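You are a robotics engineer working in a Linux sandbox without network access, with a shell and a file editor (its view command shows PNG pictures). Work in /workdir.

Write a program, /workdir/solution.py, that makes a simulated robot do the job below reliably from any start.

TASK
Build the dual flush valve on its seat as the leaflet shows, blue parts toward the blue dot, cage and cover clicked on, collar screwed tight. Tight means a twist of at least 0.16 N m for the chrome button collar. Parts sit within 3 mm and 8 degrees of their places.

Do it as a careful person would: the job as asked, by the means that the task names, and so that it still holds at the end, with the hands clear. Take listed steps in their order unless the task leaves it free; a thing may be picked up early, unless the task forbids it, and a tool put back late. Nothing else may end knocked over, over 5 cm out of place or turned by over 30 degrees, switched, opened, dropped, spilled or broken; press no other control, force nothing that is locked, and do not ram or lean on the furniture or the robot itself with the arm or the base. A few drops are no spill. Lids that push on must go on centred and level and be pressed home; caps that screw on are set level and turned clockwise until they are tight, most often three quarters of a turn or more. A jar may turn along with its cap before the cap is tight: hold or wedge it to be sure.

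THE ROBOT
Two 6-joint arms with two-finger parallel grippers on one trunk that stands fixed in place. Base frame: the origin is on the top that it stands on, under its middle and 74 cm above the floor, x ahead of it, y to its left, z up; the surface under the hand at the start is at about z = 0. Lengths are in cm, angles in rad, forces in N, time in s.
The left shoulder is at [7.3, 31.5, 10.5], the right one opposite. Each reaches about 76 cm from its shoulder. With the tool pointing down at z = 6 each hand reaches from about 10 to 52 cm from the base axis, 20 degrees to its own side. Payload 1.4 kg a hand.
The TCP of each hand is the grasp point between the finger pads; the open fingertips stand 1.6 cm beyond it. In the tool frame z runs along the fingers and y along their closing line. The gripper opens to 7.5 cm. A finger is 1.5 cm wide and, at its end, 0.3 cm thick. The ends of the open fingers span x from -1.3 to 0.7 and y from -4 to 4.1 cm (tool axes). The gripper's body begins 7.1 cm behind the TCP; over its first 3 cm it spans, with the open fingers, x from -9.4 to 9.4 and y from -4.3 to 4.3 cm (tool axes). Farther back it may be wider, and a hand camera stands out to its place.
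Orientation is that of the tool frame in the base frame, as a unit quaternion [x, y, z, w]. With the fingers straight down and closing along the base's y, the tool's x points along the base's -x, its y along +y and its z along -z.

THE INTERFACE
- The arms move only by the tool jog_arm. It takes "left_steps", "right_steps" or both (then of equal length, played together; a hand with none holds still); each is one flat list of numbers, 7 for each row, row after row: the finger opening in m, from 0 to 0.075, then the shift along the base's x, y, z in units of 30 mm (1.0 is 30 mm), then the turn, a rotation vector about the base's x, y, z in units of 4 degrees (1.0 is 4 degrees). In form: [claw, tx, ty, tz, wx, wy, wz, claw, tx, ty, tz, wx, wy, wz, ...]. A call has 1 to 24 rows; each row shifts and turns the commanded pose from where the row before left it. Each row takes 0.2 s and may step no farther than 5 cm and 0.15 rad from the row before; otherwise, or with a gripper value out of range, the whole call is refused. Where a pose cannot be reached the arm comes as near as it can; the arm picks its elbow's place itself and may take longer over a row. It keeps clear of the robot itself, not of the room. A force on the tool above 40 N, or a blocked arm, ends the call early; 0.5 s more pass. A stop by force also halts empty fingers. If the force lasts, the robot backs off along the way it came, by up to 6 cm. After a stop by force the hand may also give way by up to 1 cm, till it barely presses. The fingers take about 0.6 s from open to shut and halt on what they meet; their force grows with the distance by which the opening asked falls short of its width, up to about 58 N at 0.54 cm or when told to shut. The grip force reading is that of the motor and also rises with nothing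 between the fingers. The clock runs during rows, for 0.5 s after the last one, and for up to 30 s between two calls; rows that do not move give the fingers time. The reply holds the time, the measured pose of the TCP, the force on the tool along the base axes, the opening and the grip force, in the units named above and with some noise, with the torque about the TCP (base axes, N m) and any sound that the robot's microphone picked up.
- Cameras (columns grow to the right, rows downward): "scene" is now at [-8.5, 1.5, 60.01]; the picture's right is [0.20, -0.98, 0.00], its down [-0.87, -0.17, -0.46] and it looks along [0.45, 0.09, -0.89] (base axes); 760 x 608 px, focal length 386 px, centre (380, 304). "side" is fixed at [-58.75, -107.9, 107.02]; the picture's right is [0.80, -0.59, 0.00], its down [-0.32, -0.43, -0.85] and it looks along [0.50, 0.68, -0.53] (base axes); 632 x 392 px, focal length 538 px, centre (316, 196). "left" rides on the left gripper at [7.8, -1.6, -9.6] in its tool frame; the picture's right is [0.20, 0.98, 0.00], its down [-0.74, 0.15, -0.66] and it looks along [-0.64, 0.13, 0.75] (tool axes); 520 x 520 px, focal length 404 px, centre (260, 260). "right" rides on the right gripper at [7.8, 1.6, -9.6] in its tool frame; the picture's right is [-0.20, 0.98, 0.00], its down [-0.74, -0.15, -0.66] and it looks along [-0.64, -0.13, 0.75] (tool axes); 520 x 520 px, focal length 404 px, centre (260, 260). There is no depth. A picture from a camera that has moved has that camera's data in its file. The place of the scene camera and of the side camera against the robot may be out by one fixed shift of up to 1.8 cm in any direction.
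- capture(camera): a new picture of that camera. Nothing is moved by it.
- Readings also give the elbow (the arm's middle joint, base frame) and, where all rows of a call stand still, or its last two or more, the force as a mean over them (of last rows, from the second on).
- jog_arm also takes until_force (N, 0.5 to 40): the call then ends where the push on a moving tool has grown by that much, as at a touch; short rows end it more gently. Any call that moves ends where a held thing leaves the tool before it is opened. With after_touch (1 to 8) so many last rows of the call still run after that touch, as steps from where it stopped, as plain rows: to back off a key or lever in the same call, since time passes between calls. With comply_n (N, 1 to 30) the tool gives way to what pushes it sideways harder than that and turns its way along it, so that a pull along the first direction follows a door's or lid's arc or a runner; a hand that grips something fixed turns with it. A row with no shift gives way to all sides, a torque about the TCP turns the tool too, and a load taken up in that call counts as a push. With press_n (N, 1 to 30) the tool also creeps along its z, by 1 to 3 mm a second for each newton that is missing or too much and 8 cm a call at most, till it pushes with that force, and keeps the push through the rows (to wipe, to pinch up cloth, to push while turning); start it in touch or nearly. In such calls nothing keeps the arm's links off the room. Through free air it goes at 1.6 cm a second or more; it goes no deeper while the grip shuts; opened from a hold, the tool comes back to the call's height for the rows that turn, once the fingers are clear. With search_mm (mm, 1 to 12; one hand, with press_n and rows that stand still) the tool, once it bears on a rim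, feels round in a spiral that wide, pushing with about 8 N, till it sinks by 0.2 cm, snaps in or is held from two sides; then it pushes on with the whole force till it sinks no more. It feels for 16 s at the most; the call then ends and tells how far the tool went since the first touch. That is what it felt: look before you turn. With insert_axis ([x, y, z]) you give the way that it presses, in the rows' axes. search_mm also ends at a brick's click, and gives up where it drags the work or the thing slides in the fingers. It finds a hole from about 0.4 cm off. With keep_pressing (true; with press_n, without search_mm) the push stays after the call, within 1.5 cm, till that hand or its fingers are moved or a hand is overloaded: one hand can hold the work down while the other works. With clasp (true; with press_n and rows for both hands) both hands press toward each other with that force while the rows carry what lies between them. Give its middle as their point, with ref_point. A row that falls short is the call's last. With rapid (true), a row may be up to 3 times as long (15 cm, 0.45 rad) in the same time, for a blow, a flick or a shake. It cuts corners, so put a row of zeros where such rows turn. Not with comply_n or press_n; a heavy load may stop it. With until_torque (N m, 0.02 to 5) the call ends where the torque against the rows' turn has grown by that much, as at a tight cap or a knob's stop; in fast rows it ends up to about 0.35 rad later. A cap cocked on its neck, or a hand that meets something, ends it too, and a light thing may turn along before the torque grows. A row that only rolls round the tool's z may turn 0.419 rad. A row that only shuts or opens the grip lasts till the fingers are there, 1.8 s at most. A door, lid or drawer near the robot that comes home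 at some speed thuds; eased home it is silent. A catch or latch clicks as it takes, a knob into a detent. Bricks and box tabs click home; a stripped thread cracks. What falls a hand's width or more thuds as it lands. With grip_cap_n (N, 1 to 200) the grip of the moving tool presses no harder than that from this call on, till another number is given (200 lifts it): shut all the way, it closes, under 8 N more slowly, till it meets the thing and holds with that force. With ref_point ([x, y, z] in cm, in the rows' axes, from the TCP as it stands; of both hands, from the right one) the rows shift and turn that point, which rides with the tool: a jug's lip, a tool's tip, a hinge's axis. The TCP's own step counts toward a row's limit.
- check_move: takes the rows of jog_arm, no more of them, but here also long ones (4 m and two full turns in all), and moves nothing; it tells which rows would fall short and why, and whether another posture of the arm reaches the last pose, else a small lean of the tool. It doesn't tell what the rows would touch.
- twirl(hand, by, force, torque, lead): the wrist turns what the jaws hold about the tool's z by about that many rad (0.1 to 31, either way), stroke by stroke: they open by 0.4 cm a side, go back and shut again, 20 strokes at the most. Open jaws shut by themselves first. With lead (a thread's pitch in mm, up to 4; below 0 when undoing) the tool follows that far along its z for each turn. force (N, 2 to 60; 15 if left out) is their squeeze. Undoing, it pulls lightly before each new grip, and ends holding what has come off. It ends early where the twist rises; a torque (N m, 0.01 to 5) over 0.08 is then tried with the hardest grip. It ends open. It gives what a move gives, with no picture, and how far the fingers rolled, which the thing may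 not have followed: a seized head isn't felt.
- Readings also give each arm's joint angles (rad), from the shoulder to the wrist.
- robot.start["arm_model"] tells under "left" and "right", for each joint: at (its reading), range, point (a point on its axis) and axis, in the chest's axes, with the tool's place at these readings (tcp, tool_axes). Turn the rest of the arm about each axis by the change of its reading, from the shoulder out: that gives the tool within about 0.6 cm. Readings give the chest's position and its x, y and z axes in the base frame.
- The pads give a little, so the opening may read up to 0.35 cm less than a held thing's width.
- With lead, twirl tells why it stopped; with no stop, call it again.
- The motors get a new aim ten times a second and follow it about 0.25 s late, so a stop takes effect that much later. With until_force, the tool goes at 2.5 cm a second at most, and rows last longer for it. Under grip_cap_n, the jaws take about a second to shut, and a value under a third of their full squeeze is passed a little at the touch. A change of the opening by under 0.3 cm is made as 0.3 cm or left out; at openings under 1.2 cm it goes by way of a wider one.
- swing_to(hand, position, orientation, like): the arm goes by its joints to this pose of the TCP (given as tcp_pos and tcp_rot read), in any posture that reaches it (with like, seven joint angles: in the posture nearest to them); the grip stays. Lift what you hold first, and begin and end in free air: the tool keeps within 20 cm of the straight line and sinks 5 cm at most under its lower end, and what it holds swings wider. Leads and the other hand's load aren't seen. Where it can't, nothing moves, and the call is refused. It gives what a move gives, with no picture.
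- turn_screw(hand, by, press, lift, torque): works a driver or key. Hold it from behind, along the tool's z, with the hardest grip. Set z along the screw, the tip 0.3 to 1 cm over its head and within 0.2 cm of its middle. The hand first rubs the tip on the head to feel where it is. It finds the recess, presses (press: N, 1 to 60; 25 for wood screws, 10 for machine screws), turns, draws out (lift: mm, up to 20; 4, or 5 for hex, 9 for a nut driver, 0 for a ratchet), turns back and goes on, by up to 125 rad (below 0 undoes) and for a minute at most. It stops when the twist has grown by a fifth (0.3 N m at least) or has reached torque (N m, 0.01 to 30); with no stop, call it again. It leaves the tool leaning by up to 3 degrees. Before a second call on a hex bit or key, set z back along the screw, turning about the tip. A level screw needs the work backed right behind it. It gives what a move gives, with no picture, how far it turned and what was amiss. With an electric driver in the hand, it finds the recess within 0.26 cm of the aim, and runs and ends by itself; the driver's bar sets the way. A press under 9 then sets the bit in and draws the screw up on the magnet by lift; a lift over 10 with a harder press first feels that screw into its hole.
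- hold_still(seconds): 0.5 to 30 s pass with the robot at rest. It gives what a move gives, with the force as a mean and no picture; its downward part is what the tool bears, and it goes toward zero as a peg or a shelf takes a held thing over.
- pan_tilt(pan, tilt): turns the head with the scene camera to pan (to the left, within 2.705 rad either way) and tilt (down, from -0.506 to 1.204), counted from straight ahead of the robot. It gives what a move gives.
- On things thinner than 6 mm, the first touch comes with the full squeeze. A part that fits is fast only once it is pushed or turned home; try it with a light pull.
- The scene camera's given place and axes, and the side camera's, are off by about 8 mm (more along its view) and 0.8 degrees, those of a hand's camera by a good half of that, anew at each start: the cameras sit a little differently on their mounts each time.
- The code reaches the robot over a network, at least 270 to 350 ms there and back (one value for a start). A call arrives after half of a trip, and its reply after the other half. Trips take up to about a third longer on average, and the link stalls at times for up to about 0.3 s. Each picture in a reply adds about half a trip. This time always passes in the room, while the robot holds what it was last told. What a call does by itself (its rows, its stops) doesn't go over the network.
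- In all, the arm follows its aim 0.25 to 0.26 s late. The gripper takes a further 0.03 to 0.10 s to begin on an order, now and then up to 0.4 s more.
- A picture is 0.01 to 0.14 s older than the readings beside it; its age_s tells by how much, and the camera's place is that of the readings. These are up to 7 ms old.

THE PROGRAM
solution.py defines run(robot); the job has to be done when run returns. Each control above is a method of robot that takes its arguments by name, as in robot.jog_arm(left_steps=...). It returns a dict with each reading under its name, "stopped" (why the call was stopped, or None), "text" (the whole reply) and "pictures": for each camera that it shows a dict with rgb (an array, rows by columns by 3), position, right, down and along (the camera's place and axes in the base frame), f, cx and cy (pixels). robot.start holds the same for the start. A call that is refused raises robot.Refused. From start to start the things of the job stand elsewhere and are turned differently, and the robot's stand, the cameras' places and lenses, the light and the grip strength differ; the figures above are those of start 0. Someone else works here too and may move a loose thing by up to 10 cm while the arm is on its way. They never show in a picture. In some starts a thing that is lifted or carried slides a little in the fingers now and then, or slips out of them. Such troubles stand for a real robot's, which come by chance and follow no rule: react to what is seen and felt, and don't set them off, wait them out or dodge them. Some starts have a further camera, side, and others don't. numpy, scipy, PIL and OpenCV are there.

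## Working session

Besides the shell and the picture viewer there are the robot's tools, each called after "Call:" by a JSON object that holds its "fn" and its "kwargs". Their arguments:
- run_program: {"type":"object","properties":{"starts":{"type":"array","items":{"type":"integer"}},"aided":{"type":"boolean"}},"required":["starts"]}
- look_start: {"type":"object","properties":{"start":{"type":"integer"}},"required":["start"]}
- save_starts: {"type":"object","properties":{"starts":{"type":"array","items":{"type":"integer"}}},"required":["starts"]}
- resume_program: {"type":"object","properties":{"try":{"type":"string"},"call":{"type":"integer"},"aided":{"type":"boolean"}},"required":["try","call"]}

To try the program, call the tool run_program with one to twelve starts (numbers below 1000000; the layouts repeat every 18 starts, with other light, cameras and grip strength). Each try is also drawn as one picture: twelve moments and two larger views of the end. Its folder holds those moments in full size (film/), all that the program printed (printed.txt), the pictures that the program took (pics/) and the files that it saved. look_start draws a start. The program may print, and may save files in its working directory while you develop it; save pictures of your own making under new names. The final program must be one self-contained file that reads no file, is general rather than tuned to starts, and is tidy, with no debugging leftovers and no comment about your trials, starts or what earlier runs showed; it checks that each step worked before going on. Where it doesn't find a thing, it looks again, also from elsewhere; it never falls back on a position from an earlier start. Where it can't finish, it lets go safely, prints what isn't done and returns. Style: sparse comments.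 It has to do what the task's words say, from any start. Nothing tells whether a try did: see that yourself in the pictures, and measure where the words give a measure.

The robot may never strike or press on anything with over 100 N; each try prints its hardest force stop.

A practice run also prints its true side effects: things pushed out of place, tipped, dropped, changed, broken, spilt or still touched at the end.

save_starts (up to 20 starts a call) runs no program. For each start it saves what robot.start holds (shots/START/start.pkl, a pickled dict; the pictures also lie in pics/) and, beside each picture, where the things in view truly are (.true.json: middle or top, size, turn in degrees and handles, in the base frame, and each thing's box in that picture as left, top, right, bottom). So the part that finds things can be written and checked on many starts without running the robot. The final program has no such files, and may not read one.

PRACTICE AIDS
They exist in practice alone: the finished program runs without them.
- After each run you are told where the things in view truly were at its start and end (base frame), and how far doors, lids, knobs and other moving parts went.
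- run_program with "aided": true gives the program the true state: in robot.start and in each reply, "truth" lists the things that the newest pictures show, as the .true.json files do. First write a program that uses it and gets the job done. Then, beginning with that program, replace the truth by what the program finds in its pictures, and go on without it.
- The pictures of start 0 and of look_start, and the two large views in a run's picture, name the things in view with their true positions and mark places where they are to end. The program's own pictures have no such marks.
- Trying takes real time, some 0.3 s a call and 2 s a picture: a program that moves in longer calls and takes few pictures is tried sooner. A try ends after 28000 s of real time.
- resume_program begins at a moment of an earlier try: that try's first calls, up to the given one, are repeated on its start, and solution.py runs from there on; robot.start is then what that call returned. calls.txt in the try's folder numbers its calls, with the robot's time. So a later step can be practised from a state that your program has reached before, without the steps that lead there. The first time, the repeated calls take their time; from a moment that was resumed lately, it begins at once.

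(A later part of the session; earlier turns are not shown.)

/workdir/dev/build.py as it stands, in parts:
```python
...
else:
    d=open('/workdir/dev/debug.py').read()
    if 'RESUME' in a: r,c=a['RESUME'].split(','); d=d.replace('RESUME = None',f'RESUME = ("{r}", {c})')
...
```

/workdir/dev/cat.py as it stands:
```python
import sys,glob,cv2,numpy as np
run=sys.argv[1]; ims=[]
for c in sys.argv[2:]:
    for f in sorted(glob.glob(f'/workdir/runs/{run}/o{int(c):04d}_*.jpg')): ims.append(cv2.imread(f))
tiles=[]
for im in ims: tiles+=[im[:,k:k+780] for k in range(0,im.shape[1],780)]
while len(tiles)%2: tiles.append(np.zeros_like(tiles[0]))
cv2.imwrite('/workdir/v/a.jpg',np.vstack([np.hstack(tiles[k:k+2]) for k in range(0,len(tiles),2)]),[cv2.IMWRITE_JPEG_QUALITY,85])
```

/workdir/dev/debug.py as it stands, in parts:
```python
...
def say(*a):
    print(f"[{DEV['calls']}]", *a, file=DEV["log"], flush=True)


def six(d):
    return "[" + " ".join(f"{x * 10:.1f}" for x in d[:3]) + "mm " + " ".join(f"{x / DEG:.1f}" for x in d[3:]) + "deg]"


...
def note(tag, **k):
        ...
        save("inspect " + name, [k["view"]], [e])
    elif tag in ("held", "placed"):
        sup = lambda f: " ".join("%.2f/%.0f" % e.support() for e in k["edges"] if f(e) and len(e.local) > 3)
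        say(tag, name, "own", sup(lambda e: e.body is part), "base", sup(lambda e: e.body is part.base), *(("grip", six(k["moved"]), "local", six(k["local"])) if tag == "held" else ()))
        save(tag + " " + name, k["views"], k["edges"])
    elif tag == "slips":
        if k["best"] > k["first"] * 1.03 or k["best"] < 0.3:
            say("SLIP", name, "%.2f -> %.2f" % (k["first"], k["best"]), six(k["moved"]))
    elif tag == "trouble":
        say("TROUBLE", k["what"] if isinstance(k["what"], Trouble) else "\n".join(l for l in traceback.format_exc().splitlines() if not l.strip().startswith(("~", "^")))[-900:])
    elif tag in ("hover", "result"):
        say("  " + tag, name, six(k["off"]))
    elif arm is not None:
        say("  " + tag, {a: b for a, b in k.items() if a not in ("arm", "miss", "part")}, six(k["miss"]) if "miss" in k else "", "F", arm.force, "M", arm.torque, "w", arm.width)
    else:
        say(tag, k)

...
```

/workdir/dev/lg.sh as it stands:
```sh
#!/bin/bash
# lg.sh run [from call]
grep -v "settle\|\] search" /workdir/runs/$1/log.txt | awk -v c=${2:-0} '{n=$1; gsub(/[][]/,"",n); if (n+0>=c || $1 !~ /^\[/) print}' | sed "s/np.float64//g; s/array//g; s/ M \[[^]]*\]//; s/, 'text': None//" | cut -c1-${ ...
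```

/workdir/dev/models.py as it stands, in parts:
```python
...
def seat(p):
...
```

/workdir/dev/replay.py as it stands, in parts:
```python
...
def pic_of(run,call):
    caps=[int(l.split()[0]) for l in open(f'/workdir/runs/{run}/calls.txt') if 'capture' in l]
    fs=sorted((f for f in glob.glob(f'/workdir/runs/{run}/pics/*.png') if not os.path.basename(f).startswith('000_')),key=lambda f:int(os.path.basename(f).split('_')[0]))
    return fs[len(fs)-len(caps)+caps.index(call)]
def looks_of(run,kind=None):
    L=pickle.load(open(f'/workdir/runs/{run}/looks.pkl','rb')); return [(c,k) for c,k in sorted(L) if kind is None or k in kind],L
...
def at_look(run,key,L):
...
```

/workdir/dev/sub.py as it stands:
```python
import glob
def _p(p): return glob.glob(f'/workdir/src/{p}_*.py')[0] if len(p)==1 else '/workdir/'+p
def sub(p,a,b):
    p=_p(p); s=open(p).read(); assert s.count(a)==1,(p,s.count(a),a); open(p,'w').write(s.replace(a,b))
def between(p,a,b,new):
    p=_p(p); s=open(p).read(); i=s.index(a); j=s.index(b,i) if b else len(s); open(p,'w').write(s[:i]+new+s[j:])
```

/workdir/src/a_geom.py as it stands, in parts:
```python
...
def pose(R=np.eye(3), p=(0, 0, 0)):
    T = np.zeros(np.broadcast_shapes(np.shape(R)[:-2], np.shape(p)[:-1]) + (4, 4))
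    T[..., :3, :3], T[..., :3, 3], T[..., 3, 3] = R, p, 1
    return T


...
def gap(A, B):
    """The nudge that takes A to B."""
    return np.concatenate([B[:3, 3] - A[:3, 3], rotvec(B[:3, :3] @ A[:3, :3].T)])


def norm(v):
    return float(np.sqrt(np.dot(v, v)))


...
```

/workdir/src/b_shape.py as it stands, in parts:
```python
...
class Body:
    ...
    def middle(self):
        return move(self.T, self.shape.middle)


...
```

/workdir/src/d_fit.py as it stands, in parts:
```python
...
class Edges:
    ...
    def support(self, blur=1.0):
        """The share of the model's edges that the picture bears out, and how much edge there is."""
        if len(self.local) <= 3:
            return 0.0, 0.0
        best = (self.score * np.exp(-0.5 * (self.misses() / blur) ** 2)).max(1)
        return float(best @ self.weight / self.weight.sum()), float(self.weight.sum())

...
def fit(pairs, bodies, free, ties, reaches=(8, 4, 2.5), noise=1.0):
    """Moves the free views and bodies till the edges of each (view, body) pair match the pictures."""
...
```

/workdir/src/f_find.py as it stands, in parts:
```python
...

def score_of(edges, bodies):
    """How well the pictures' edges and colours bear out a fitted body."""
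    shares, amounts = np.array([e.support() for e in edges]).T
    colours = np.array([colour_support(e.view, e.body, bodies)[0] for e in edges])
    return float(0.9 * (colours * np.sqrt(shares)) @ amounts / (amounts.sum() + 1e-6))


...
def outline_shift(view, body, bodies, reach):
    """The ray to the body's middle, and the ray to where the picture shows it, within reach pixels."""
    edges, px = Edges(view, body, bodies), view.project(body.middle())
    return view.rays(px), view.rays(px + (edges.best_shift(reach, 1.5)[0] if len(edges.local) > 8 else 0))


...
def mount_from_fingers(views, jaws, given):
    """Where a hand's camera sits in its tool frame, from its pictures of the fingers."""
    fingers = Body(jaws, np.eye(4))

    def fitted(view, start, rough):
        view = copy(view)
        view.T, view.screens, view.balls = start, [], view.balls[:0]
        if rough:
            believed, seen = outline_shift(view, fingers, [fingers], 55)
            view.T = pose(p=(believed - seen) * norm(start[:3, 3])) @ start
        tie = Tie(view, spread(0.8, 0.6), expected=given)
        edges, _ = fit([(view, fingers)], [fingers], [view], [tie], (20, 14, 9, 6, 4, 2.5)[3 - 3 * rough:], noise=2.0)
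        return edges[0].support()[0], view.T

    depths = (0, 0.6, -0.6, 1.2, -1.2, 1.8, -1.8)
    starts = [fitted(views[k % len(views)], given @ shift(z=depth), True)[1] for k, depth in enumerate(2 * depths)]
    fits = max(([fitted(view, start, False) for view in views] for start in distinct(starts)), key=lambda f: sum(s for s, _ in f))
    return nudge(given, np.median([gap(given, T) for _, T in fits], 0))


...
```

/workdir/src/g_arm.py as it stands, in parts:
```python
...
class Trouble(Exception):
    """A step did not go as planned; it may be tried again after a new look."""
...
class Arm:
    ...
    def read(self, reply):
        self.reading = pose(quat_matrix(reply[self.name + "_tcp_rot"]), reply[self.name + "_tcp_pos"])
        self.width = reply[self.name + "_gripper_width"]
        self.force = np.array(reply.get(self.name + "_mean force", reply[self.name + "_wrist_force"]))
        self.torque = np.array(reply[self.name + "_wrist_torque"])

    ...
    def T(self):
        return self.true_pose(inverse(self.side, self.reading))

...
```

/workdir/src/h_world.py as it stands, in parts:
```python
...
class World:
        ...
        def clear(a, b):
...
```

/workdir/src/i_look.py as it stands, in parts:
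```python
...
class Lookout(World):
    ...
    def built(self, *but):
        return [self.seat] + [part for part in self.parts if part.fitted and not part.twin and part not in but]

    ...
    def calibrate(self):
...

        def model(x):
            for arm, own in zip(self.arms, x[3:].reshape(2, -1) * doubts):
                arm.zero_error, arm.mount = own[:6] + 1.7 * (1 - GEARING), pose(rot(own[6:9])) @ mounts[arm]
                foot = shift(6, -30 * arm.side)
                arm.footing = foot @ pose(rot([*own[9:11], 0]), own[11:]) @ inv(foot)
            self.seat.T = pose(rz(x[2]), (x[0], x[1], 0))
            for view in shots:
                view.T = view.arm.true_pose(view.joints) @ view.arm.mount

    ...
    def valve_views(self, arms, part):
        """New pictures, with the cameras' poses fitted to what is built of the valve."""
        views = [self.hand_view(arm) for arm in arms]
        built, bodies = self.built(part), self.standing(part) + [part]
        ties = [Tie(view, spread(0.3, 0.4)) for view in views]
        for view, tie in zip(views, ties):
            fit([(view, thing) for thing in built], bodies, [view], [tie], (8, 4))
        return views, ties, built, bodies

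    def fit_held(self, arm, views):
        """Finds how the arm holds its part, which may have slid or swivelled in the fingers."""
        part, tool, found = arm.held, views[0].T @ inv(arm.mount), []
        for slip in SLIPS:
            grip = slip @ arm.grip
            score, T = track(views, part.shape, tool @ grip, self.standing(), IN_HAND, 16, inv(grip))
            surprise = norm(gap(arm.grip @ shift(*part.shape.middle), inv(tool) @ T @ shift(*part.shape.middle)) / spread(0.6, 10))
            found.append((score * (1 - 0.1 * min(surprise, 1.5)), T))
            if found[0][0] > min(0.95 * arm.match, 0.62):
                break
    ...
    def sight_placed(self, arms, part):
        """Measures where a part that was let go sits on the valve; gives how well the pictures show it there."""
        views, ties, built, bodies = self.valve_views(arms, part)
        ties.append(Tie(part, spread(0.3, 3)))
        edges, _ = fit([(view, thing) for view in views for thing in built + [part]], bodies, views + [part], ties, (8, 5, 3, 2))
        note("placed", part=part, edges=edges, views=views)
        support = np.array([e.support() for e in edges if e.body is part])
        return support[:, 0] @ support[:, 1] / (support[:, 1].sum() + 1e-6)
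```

```bash
cd /workdir/dev && python3 - <<'E'
from sub import *
sub('f','depths = (0, 0.6, -0.6, 1.2, -1.2, 1.8, -1.8)','depths = (0, 0.7, -0.7, 1.4, -1.4, 2.1, -2.1)')
sub('i','''        model(x)
        for arm in self.arms:
            arm.target = arm.q
''','''        model(x)
        for arm in self.arms:
            arm.target = arm.q
            if np.median([norm(gap(self.seat.T, view.T @ seen)[:3]) for view, seen in sightings if view.arm is arm]) > 0.3:
                raise Trouble(f"the {arm.name} hand's pictures of the seat do not agree")
''')
between('i','''        for view, tie in zip(views, ties):
            fit(''','''        return views, ties, built, bodies''','''        for view, tie in zip(views, ties):
            given, found = view.T, []
            for landmark in [None, part.base, self.seat, built[-1]]:
                view.T = given
                if landmark:
                    believed, seen = outline_shift(view, landmark, bodies, 35)
                    view.T = pose(p=(believed - seen) * norm(landmark.middle() - given[:3, 3])) @ given
                found.append((support_of(fit([(view, thing) for thing in built], bodies, [view], [tie], (8, 4))[0]), view.T))
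                if found[-1][0] > 0.4:
                    break
            view.T = max(found, key=lambda m: m[0] + 0.08 * (m is found[0]))[1]
            note("valve view", scores=[round(m[0], 2) for m in found], moved=gap(given, view.T))
''')
sub('i','''        support = np.array([e.support() for e in edges if e.body is part])
        return support[:, 0] @ support[:, 1] / (support[:, 1].sum() + 1e-6)''','''        return support_of([e for e in edges if e.body is part])''')
sub('f','''def score_of(''','''def support_of(edges):
    shares, amounts = np.array([e.support() for e in edges]).T
    return float(shares @ amounts / (amounts.sum() + 1e-6))


def score_of(''')
s=open('debug.py').read()
s=s.replace('''    elif tag == "trouble":''','''    elif tag == "valve view":
        if len(k["scores"]) > 1:
            say("VIEW", k["scores"], six(k["moved"]))
    elif tag == "trouble":''')
open('debug.py','w').write(s)
E
cat > t30.py <<'E'
from replay import *
import replay
from collections import Counter
rec=[]
def note(tag,**k):
    if tag=='valve view': rec.append(k)
replay.note=note
for run in sys.argv[1:]:
    keys,L=looks_of(run,['sight_held','sight_placed'])
    for key in keys[::2]:
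        job,args=at_look(run,key,L)
        if key[1]=='sight_held': arms,part=[args[0]]+args[1],args[0].held; part.T=args[0].T@args[0].grip
        else: arms,part=args
        rec.clear(); job.valve_views(arms,part)
        if any(len(k['scores'])>1 for k in rec): print(run,key,part.name,[(k['scores'],(k['moved'][:3]*10).round(1).tolist()) for k in rec])
    print(run,len(keys[::2]))
E
(python3 t30.py 044_start33 044_start34 044_start35 > /tmp/a.txt &  python3 t30.py 043_start31 043_start32 044_start47 > /tmp/b.txt; wait); cat /tmp/a.txt /tmp/b.txt; cd ..; python3 dev/cat.py 044_start33 518 521 525
```

```text
044_start33 25
044_start34 25
044_start35 23
043_start31 26
043_start32 25
044_start47 23
```

View /workdir/v/a.jpg

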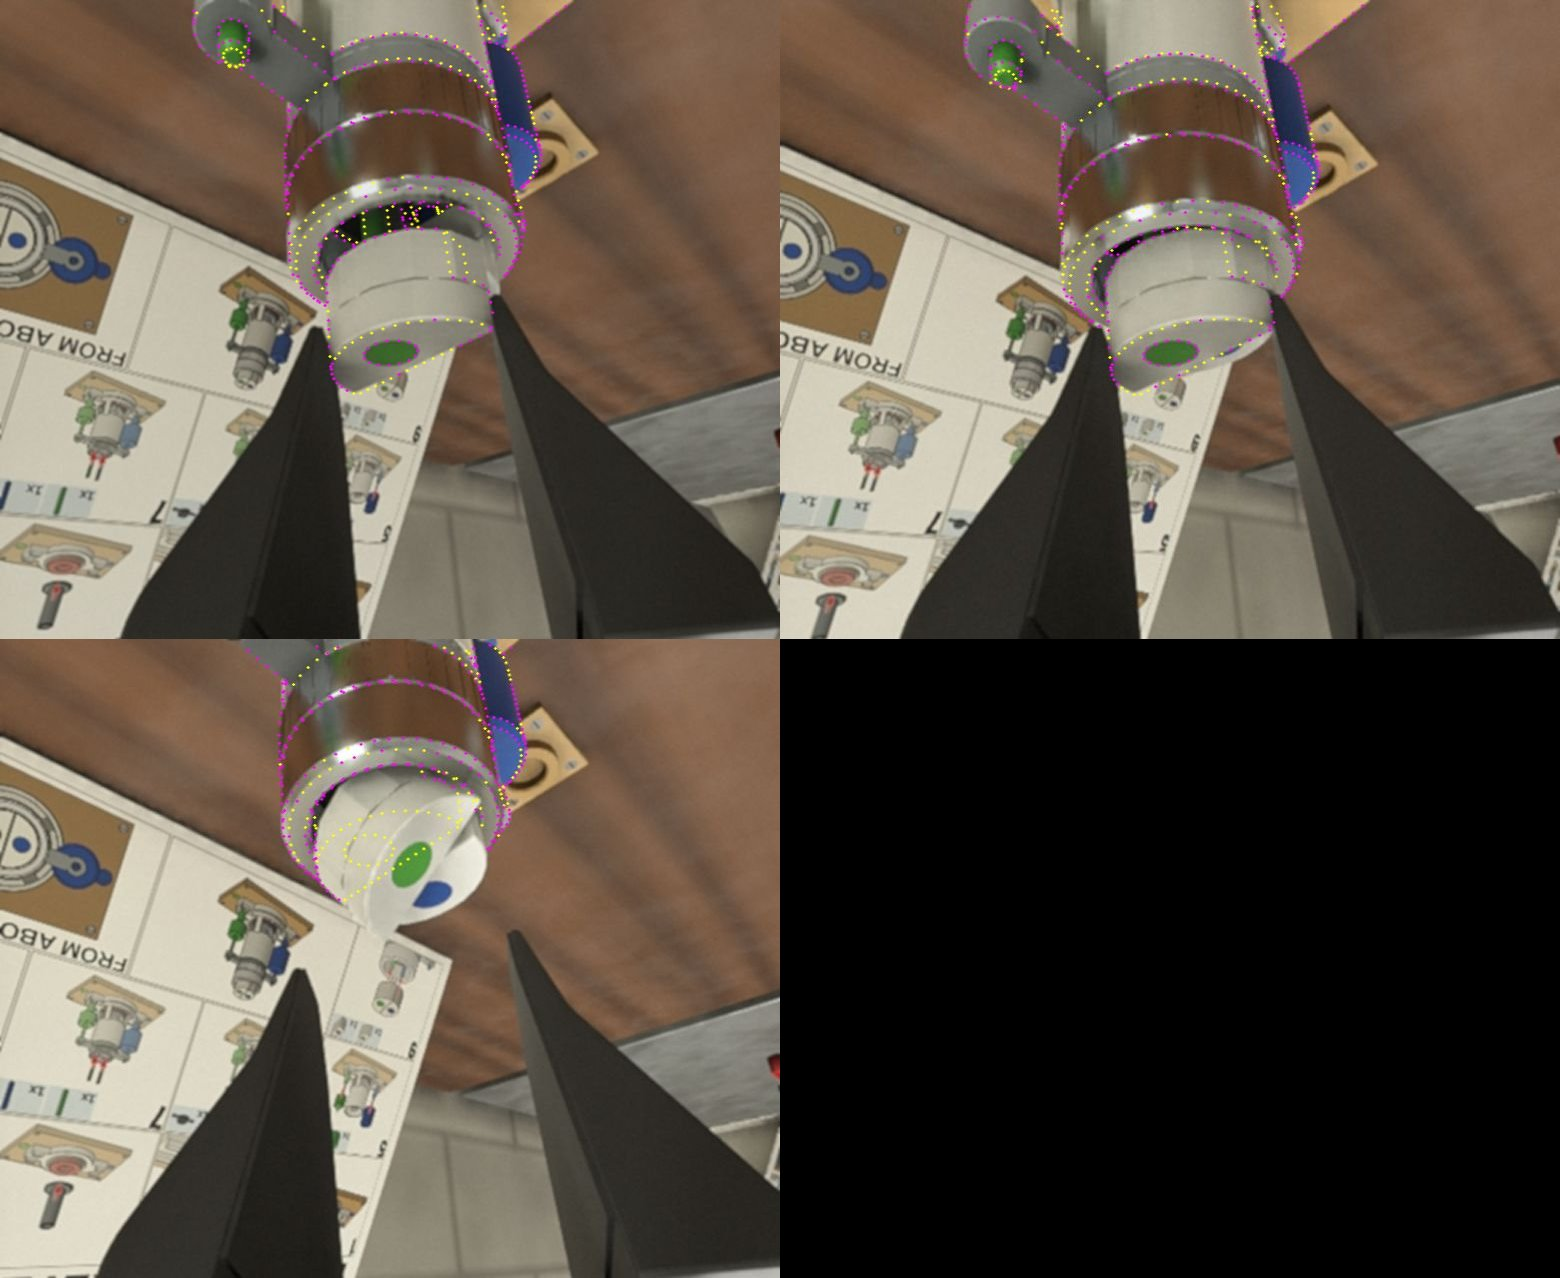

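```bash
cd /workdir && for d in runs/04[34]*; do echo "$(basename $d): $(awk '/===== green button/,0' $d/log.txt | grep 'sunk\|result green\|held green' | awk '/held/{v=($7 ~ /\//)?"2v":"1v"} /sunk/{printf "%s h=%s rel=%s F=%s %s %s w=%s | ", v,$4,$6,$10,$11,$12,$NF} /result/{printf "%s %s %s %s %s %s", $5,$6,$7,$8,$9,$10}' | sed 's/np.float64//g') $(grep 'plan green button' $d/log.txt | tail -1 | awk '{print $5,"tilt",$9}')"; done; echo; grep -c "held.*own [0-9./]* base" runs/04[34]*/log.txt | sed 's/.*start//' | tr '\n' ' '
```

```text
043_start27: 2v h=0.75, rel=0.9, F=[ 0.88 -0.2 w=3.72 | [0.8 -1.3 0.2mm -0.1 -0.1 0.2deg] 
043_start28:  
043_start29:  
043_start30:  
043_start31: 2v h=0.58, rel=0.75, F=[1.68 0.07 5.51] w=3.99 | [0.2 -0.4 0.0mm -1.9 1.3 0.1deg] right tilt 30
043_start32: 2v h=0.48, rel=0.9, F=[ 2.28 -2.21 w=1.88 | [1.1 -0.1 0.0mm -2.3 1.3 0.9deg] left tilt 20
044_start33: 1v h=0.83, rel=0.9, F=[0.6 1.34 5.18] w=3.7 | [0.2 -0.9 -2.3mm -1.1 2.9 1.7deg] left tilt 20
044_start34: 2v h=0.78, rel=0.9, F=[0.58 0. 5.84] w=1.88 | [-0.3 0.5 0.7mm -2.8 0.5 0.0deg] right tilt 20
044_start35: 2v h=0.76, rel=0.9, F=[ 1.58 -1.69 w=1.89 | [1.1 -0.3 -0.2mm -2.8 0.4 -1.6deg] left tilt 20
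044_start36: 2v h=0.86, rel=0.9, F=[ 0.75 -2.1 w=1.9 | [0.0 0.3 -0.1mm -1.4 -0.7 -1.7deg] left tilt 20
044_start37:  
044_start46: 2v h=0.87, rel=0.9, F=[0.57 1.33 4.87] w=1.89 | [0.3 -0.0 0.6mm -1.3 2.4 -0.6deg] right tilt 30
044_start47: 2v h=0.74, rel=0.9, F=[ 0.59 -0.52 w=1.89 | [0.1 0.9 0.6mm -2.0 1.6 -1.0deg] right tilt 20
044_start48: 2v h=0.8, rel=0.45, F=[ 2.73 -2.75 w=4.0 | [0.2 -0.3 -0.2mm 0.1 0.1 1.9deg] left tilt 25

27/log.txt:0 28/log.txt:1 29/log.txt:0 30/log.txt:1 31/log.txt:0 32/log.txt:0 33/log.txt:7 34/log.txt:1 35/log.txt:1 36/log.txt:0 37/log.txt:0 46/log.txt:0 47/log.txt:4 48/log.txt:1 
```

```bash
cd /workdir && dev/lg.sh 044_start34 0 200 | awk '/===== washer/,/===== cage/' | grep "sunk\|result\|sink\|placed" ; dev/lg.sh 044_start34 0 200 | grep "result\|pressed" | sed -n 3,14p; dev/lg.sh 044_start34 0 200 | grep -B6 -A14 "not to be seen" | grep -v "reach {}"
```

```text
[64]   sink {'rows': 4, 'gone': 0.9} [0.0 -0.4 -9.0mm -0.2 -0.2 -0.1deg] F [ 0.86 -1.36  1.45] w 4.49
[65]   sink {'rows': 2, 'gone': 1.07} [0.4 -1.1 -10.7mm -0.4 -0.2 -0.1deg] F [ 0.82 -0.99  3.59] w 4.49
[65]   sunk {'height': 0.35, 'release': 0.3, 'askew': 0.0}  F [ 0.82 -0.99  3.59] w 4.49
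[70] placed washer own 0.70/175 0.75/56 base 0.69/412 0.71/306
[70]   result washer [-0.3 1.2 1.6mm 3.5 0.5 0.0deg]
[103]   sink {'rows': 6, 'gone': 1.35} [-0.5 1.3 -13.4mm -0.2 0.0 -0.0deg] F [ 0.65 -0.26  2.43] w 2.08
[104]   sink {'rows': 2, 'gone': 1.34} [-0.4 1.2 -13.4mm -0.2 0.0 -0.0deg] F [1.16 0.13 4.95] w 2.08
[104]   sunk {'height': 0.03, 'release': 0.0, 'askew': 0.0}  F [1.16 0.13 4.95] w 2.08
[109] placed lift tube own 0.64/171 0.33/98 base 0.58/91 0.63/36
[109]   result lift tube [-0.3 -0.2 0.9mm -1.1 -0.2 -0.0deg]
[169]   pressed {'force': 8} [-0.5 -0.6 -0.5mm -0.2 0.4 -0.2deg] F [-0.98 -0.46  3.8 ] w 5.51
[170]   pressed {'force': 14} [-1.2 -2.1 -1.8mm -0.5 0.8 -0.2deg] F [-0.37 -0.25  9.06] w 5.51
[171]   pressed {'force': 20} [-2.7 -1.8 -2.9mm -0.8 0.9 -0.1deg] F [-0.46 -0.15 12.91] w 5.51
[172]   pressed {'force': 26} [-3.4 -2.3 -3.7mm -0.9 1.2 -0.1deg] F [ 0.68  0.52 18.3 ] w 5.51
[173]   pressed {'force': 32} [-5.0 -3.3 -6.3mm -1.1 1.7 0.0deg] F [ 1.82  0.82 21.83] w 5.51
[174]   pressed {'force': 37} [-5.2 -4.0 -10.4mm -1.5 2.1 0.0deg] F [ 2.63  2.25 24.59] w 5.51
[179]   result cage [-0.1 0.3 0.6mm 0.0 -0.2 0.1deg]
[206]   result blue float [0.1 0.6 0.7mm 0.2 0.1 0.0deg]
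[230]   result green float [0.2 0.1 0.4mm 0.1 0.1 0.0deg]
[260]   pressed {'force': 8} [-0.2 0.6 -2.3mm 0.5 0.4 -0.1deg] F [-0.03  0.13  5.61] w 4.52
[261]   pressed {'force': 14} [-1.2 1.8 -3.7mm 0.9 0.8 -0.1deg] F [ 0.48 -0.25 11.32] w 4.52
[262]   pressed {'force': 20} [-1.6 2.6 -4.9mm 1.0 1.0 -0.2deg] F [ 1.86 -1.98 17.02] w 4.52
[452] plan blue button left cost 1.9+3.0 tilt 45 tcp z 3.08 at [19.37 11.63  0.  ]  []
[455] inspect blue button score 0.34 edges 0.54 72 moved [-1.4 1.3 1.7mm 0.1 0.3 0.3deg] z 0.18
[462]   gripped {}  F [0.54 0.58 1.16] w 1.88
[468] SLIP blue button 0.10 -> 0.15 [7.1 -1.0 -5.7mm 1.9 17.9 -0.4deg]
[468] TROUBLE the blue button is not to be seen in the fingers
[471] SLIP blue button 0.23 -> 0.33 [3.6 -0.2 -1.2mm 1.4 18.4 -0.8deg]
[474]   sink {'rows': 9, 'gone': 0.04} [-1.3 0.7 -0.4mm 0.1 0.5 -0.1deg] F [-1.56  0.64  4.14] w 1.88
[474]   set down {} [-2.2 -0.2 16.0mm 0.2 0.7 -0.2deg] F [-1.56  0.64  4.14] w 1.88
[478] plan blue button left cost 1.4+3.0 tilt 45 tcp z 3.08 at [37.51 19.96  0.  ]  []
[480] inspect blue button score 0.66 edges 0.74 99 moved [-1.6 -3.4 1.8mm 0.4 0.2 -10.6deg] z 0.18
[480] plan blue button right cost 2.5+1.5 tilt 35 tcp z 3.17 at [37.36 19.62  0.18]  []
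[486] inspect blue button score 0.74 edges 0.75 92 moved [2.7 -0.2 1.0mm 0.3 -0.4 0.9deg] z 0.28
[490]   gripped {}  F [-1.66 -2.65 -0.1 ] w 4.03
[496] held blue button own 0.61/108 0.31/33 base 0.49/20 0.65/74 grip [0.1 -0.0 -0.1mm -0.3 0.0 -0.2deg] local [2.5 -0.1 1.5mm 0.1 0.2 0.2deg]
[496]   hover blue button [-1.4 -2.7 21.1mm -4.7 0.3 0.1deg]
[504] held blue button own 0.57/108 0.47/35 base 0.29/16 0.66/74 grip [0.2 0.0 -0.3mm -0.1 0.1 -0.0deg] local [1.6 0.5 0.8mm 0.3 0.1 0.4deg]
[504]   hover blue button [0.8 -0.6 0.6mm 0.2 -0.1 -0.5deg]
[510] held blue button own 0.55/108 0.47/36 base 0.32/19 0.64/74 grip [0.1 -0.0 -0.2mm -0.1 0.1 -0.1deg] local [1.5 0.8 0.7mm 0.4 0.1 0.3deg]
```

```bash
cd /workdir && grep -h "result washer" runs/04[234]*/log.txt | cut -d' ' -f6- | tr '\n' ' '; echo; python3 - <<'E'
import glob,re,collections,numpy as np
np.set_printoptions(precision=1,suppress=True,linewidth=200)
d=collections.defaultdict(list)
for f in glob.glob('/workdir/runs/04[34]*/log.txt'):
    for l in open(f):
        m=re.match(r'.*result (.*) \[(.*)mm (.*)deg',l)
        if m: v=np.array((m[2]+' '+m[3]).split(),float); d[m[1]].append((np.hypot(*v[:2]),v[2],np.hypot(*v[3:5]),abs(v[5])))
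for k,v in d.items(): v=np.array(v); print(k,len(v),'median',np.median(v,0),'max',np.abs(v).max(0))
E
grep -h "pressed\|snap" runs/04[34]*/log.txt | grep -A1 snap | grep pressed | awk '{print $4,$(NF-7),$(NF-6),$(NF-5)}' | tr '\n' '|' | cut -c1-900; echo; dev/lg.sh 044_start34 165 200 | grep "pressed\|REPLY" | head -24 | cut -c1-120; python3 dev/cat.py 044_start34 455; cd dev;  python3 - <<'E'
from replay import *
ims=[cv2.imread(pic_of('044_start34',c)) for c in (455,467,468,471)]
cv2.imwrite('/workdir/v/a.jpg',np.vstack([np.hstack(ims[:2]),np.hstack(ims[2:])]))
E
```

```text
[-0.5 -0.2 0.1mm -0.0 -0.3 -0.0deg] [-0.5 0.2 0.3mm 0.2 -0.4 0.0deg] [-0.3 0.1 -0.1mm 0.3 -0.4 0.0deg] [-0.2 -0.2 -0.0mm -0.1 -0.4 -0.0deg] [-0.3 0.1 0.4mm 0.3 -0.4 -0.0deg] [-0.2 -0.3 0.1mm -0.1 -0.5 -0.0deg] [-0.5 -0.1 0.3mm 0.3 -0.2 0.0deg] [-0.5 0.7 0.2mm 0.2 -0.0 0.0deg] [-0.5 0.3 1.2mm 0.5 2.3 0.0deg] [0.0 -0.2 0.2mm 0.0 -0.3 0.0deg] [-0.7 -0.4 0.3mm -0.0 -0.5 0.0deg] [0.1 -0.4 -0.0mm -0.1 -0.4 -0.0deg] [0.2 -0.3 0.1mm 0.1 -0.3 -0.0deg] [-0.3 1.2 1.6mm 3.5 0.5 0.0deg] [-0.3 -0.4 0.1mm -0.2 -0.3 -0.0deg] [-1.1 -0.0 0.1mm -0.1 -0.1 -0.0deg] [-0.6 1.2 1.5mm 3.6 1.1 -0.0deg] [-0.1 -0.3 0.0mm 0.2 -0.0 0.0deg] [-0.1 0.3 0.3mm -0.2 -0.3 -0.0deg] [-0.8 0.1 0.1mm 0.5 -0.2 0.0deg] 
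washer 14 median [0.5 0.2 0.4 0. ] max [1.3 1.6 3.8 0. ]
lift tube 14 median [0.4 0.9 0.6 0. ] max [1.4 1.3 2.3 0. ]
cage 14 median [0.3 0.4 0.3 0.1] max [0.7 2.2 0.5 0.3]
blue float 13 median [0.4 0.6 0.2 0. ] max [0.6 0.8 0.6 0. ]
green float 13 median [0.5 0.5 0.2 0. ] max [0.8 0.7 0.6 0. ]
cover 13 median [0.1 0.6 0.6 0.1] max [0.3 0.9 1.  0.5]
blue push rod 13 median [ 0.3 -0.1  0.4  0. ] max [0.7 0.5 1.  0. ]
green push rod 13 median [ 0.4 -0.1  0.5  0. ] max [0.8 0.6 1.2 0. ]
collar 13 median [0.2 0.1 0.4 0. ] max [0.7 0.7 1.3 0. ]
blue button 21 median [1.2 0.3 3.  1.1] max [2.1 1.  5.4 4.2]
green button 10 median [0.7 0.  2.6 0.9] max [1.5 2.3 3.1 1.9]
32} 22.47] M [|32} ] M [|37} -3.34 25.02] M|32} -2.27 25.44] M|32} 22.89] M [|26} M [ 0.11|32} -1.2 21.65] M|32} -0.93 23.77] M|26} 20.89] M [|32} -3.09 25.49] M|32} -3. 24.38] M|26} 22.14] M [|26} ] M [-0.14|26} 21.1 ] M|37} 24.59] M [|32} 25.1 ] M|26} 19.99] M [|26} 21.91] M [-0.24|32} -1.32 24.07] M|32} 26.21] M [-0.1|26} -0.47 24.14] M|32} -1.65 22.61] M|32} -1.72 25.98] M|32} 22.62] M [|26} 0.97 22.67] M|32} 2.13 24.19] M|32} 26.72] M [-0.03|

[169]   pressed {'force': 8} [-0.5 -0.6 -0.5mm -0.2 0.4 -0.2deg] F [-0.98 -0.46  3.8 ] w 5.51
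[170]   pressed {'force': 14} [-1.2 -2.1 -1.8mm -0.5 0.8 -0.2deg] F [-0.37 -0.25  9.06] w 5.51
[171]   pressed {'force': 20} [-2.7 -1.8 -2.9mm -0.8 0.9 -0.1deg] F [-0.46 -0.15 12.91] w 5.51
[172]   pressed {'force': 26} [-3.4 -2.3 -3.7mm -0.9 1.2 -0.1deg] F [ 0.68  0.52 18.3 ] w 5.51
[173]   pressed {'force': 32} [-5.0 -3.3 -6.3mm -1.1 1.7 0.0deg] F [ 1.82  0.82 21.83] w 5.51
[174]    REPLY None ['heard: snap']
[174]   pressed {'force': 37} [-5.2 -4.0 -10.4mm -1.5 2.1 0.0deg] F [ 2.63  2.25 24.59] w 5.51
[260]   pressed {'force': 8} [-0.2 0.6 -2.3mm 0.5 0.4 -0.1deg] F [-0.03  0.13  5.61] w 4.52
[261]   pressed {'force': 14} [-1.2 1.8 -3.7mm 0.9 0.8 -0.1deg] F [ 0.48 -0.25 11.32] w 4.52
[262]   pressed {'force': 20} [-1.6 2.6 -4.9mm 1.0 1.0 -0.2deg] F [ 1.86 -1.98 17.02] w 4.52
[263]   pressed {'force': 26} [-2.7 3.8 -7.9mm 1.5 1.3 -0.1deg] F [ 1.62 -1.86 20.88] w 4.52
[264]    REPLY None ['heard: snap']
[264]   pressed {'force': 32} [-3.7 3.3 -13.2mm 2.0 1.8 -0.3deg] F [ 2.43 -2.48 25.1 ] w 4.52Traceback (most recent call last):
  File "<stdin>", line 2, in <module>
  File "/workdir/dev/replay.py", line 20, in pic_of
    return fs[len(fs)-len(caps)+caps.index(call)]
                                ~~~~~~~~~~^^^^^^
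ValueError: 467 is not in list
```

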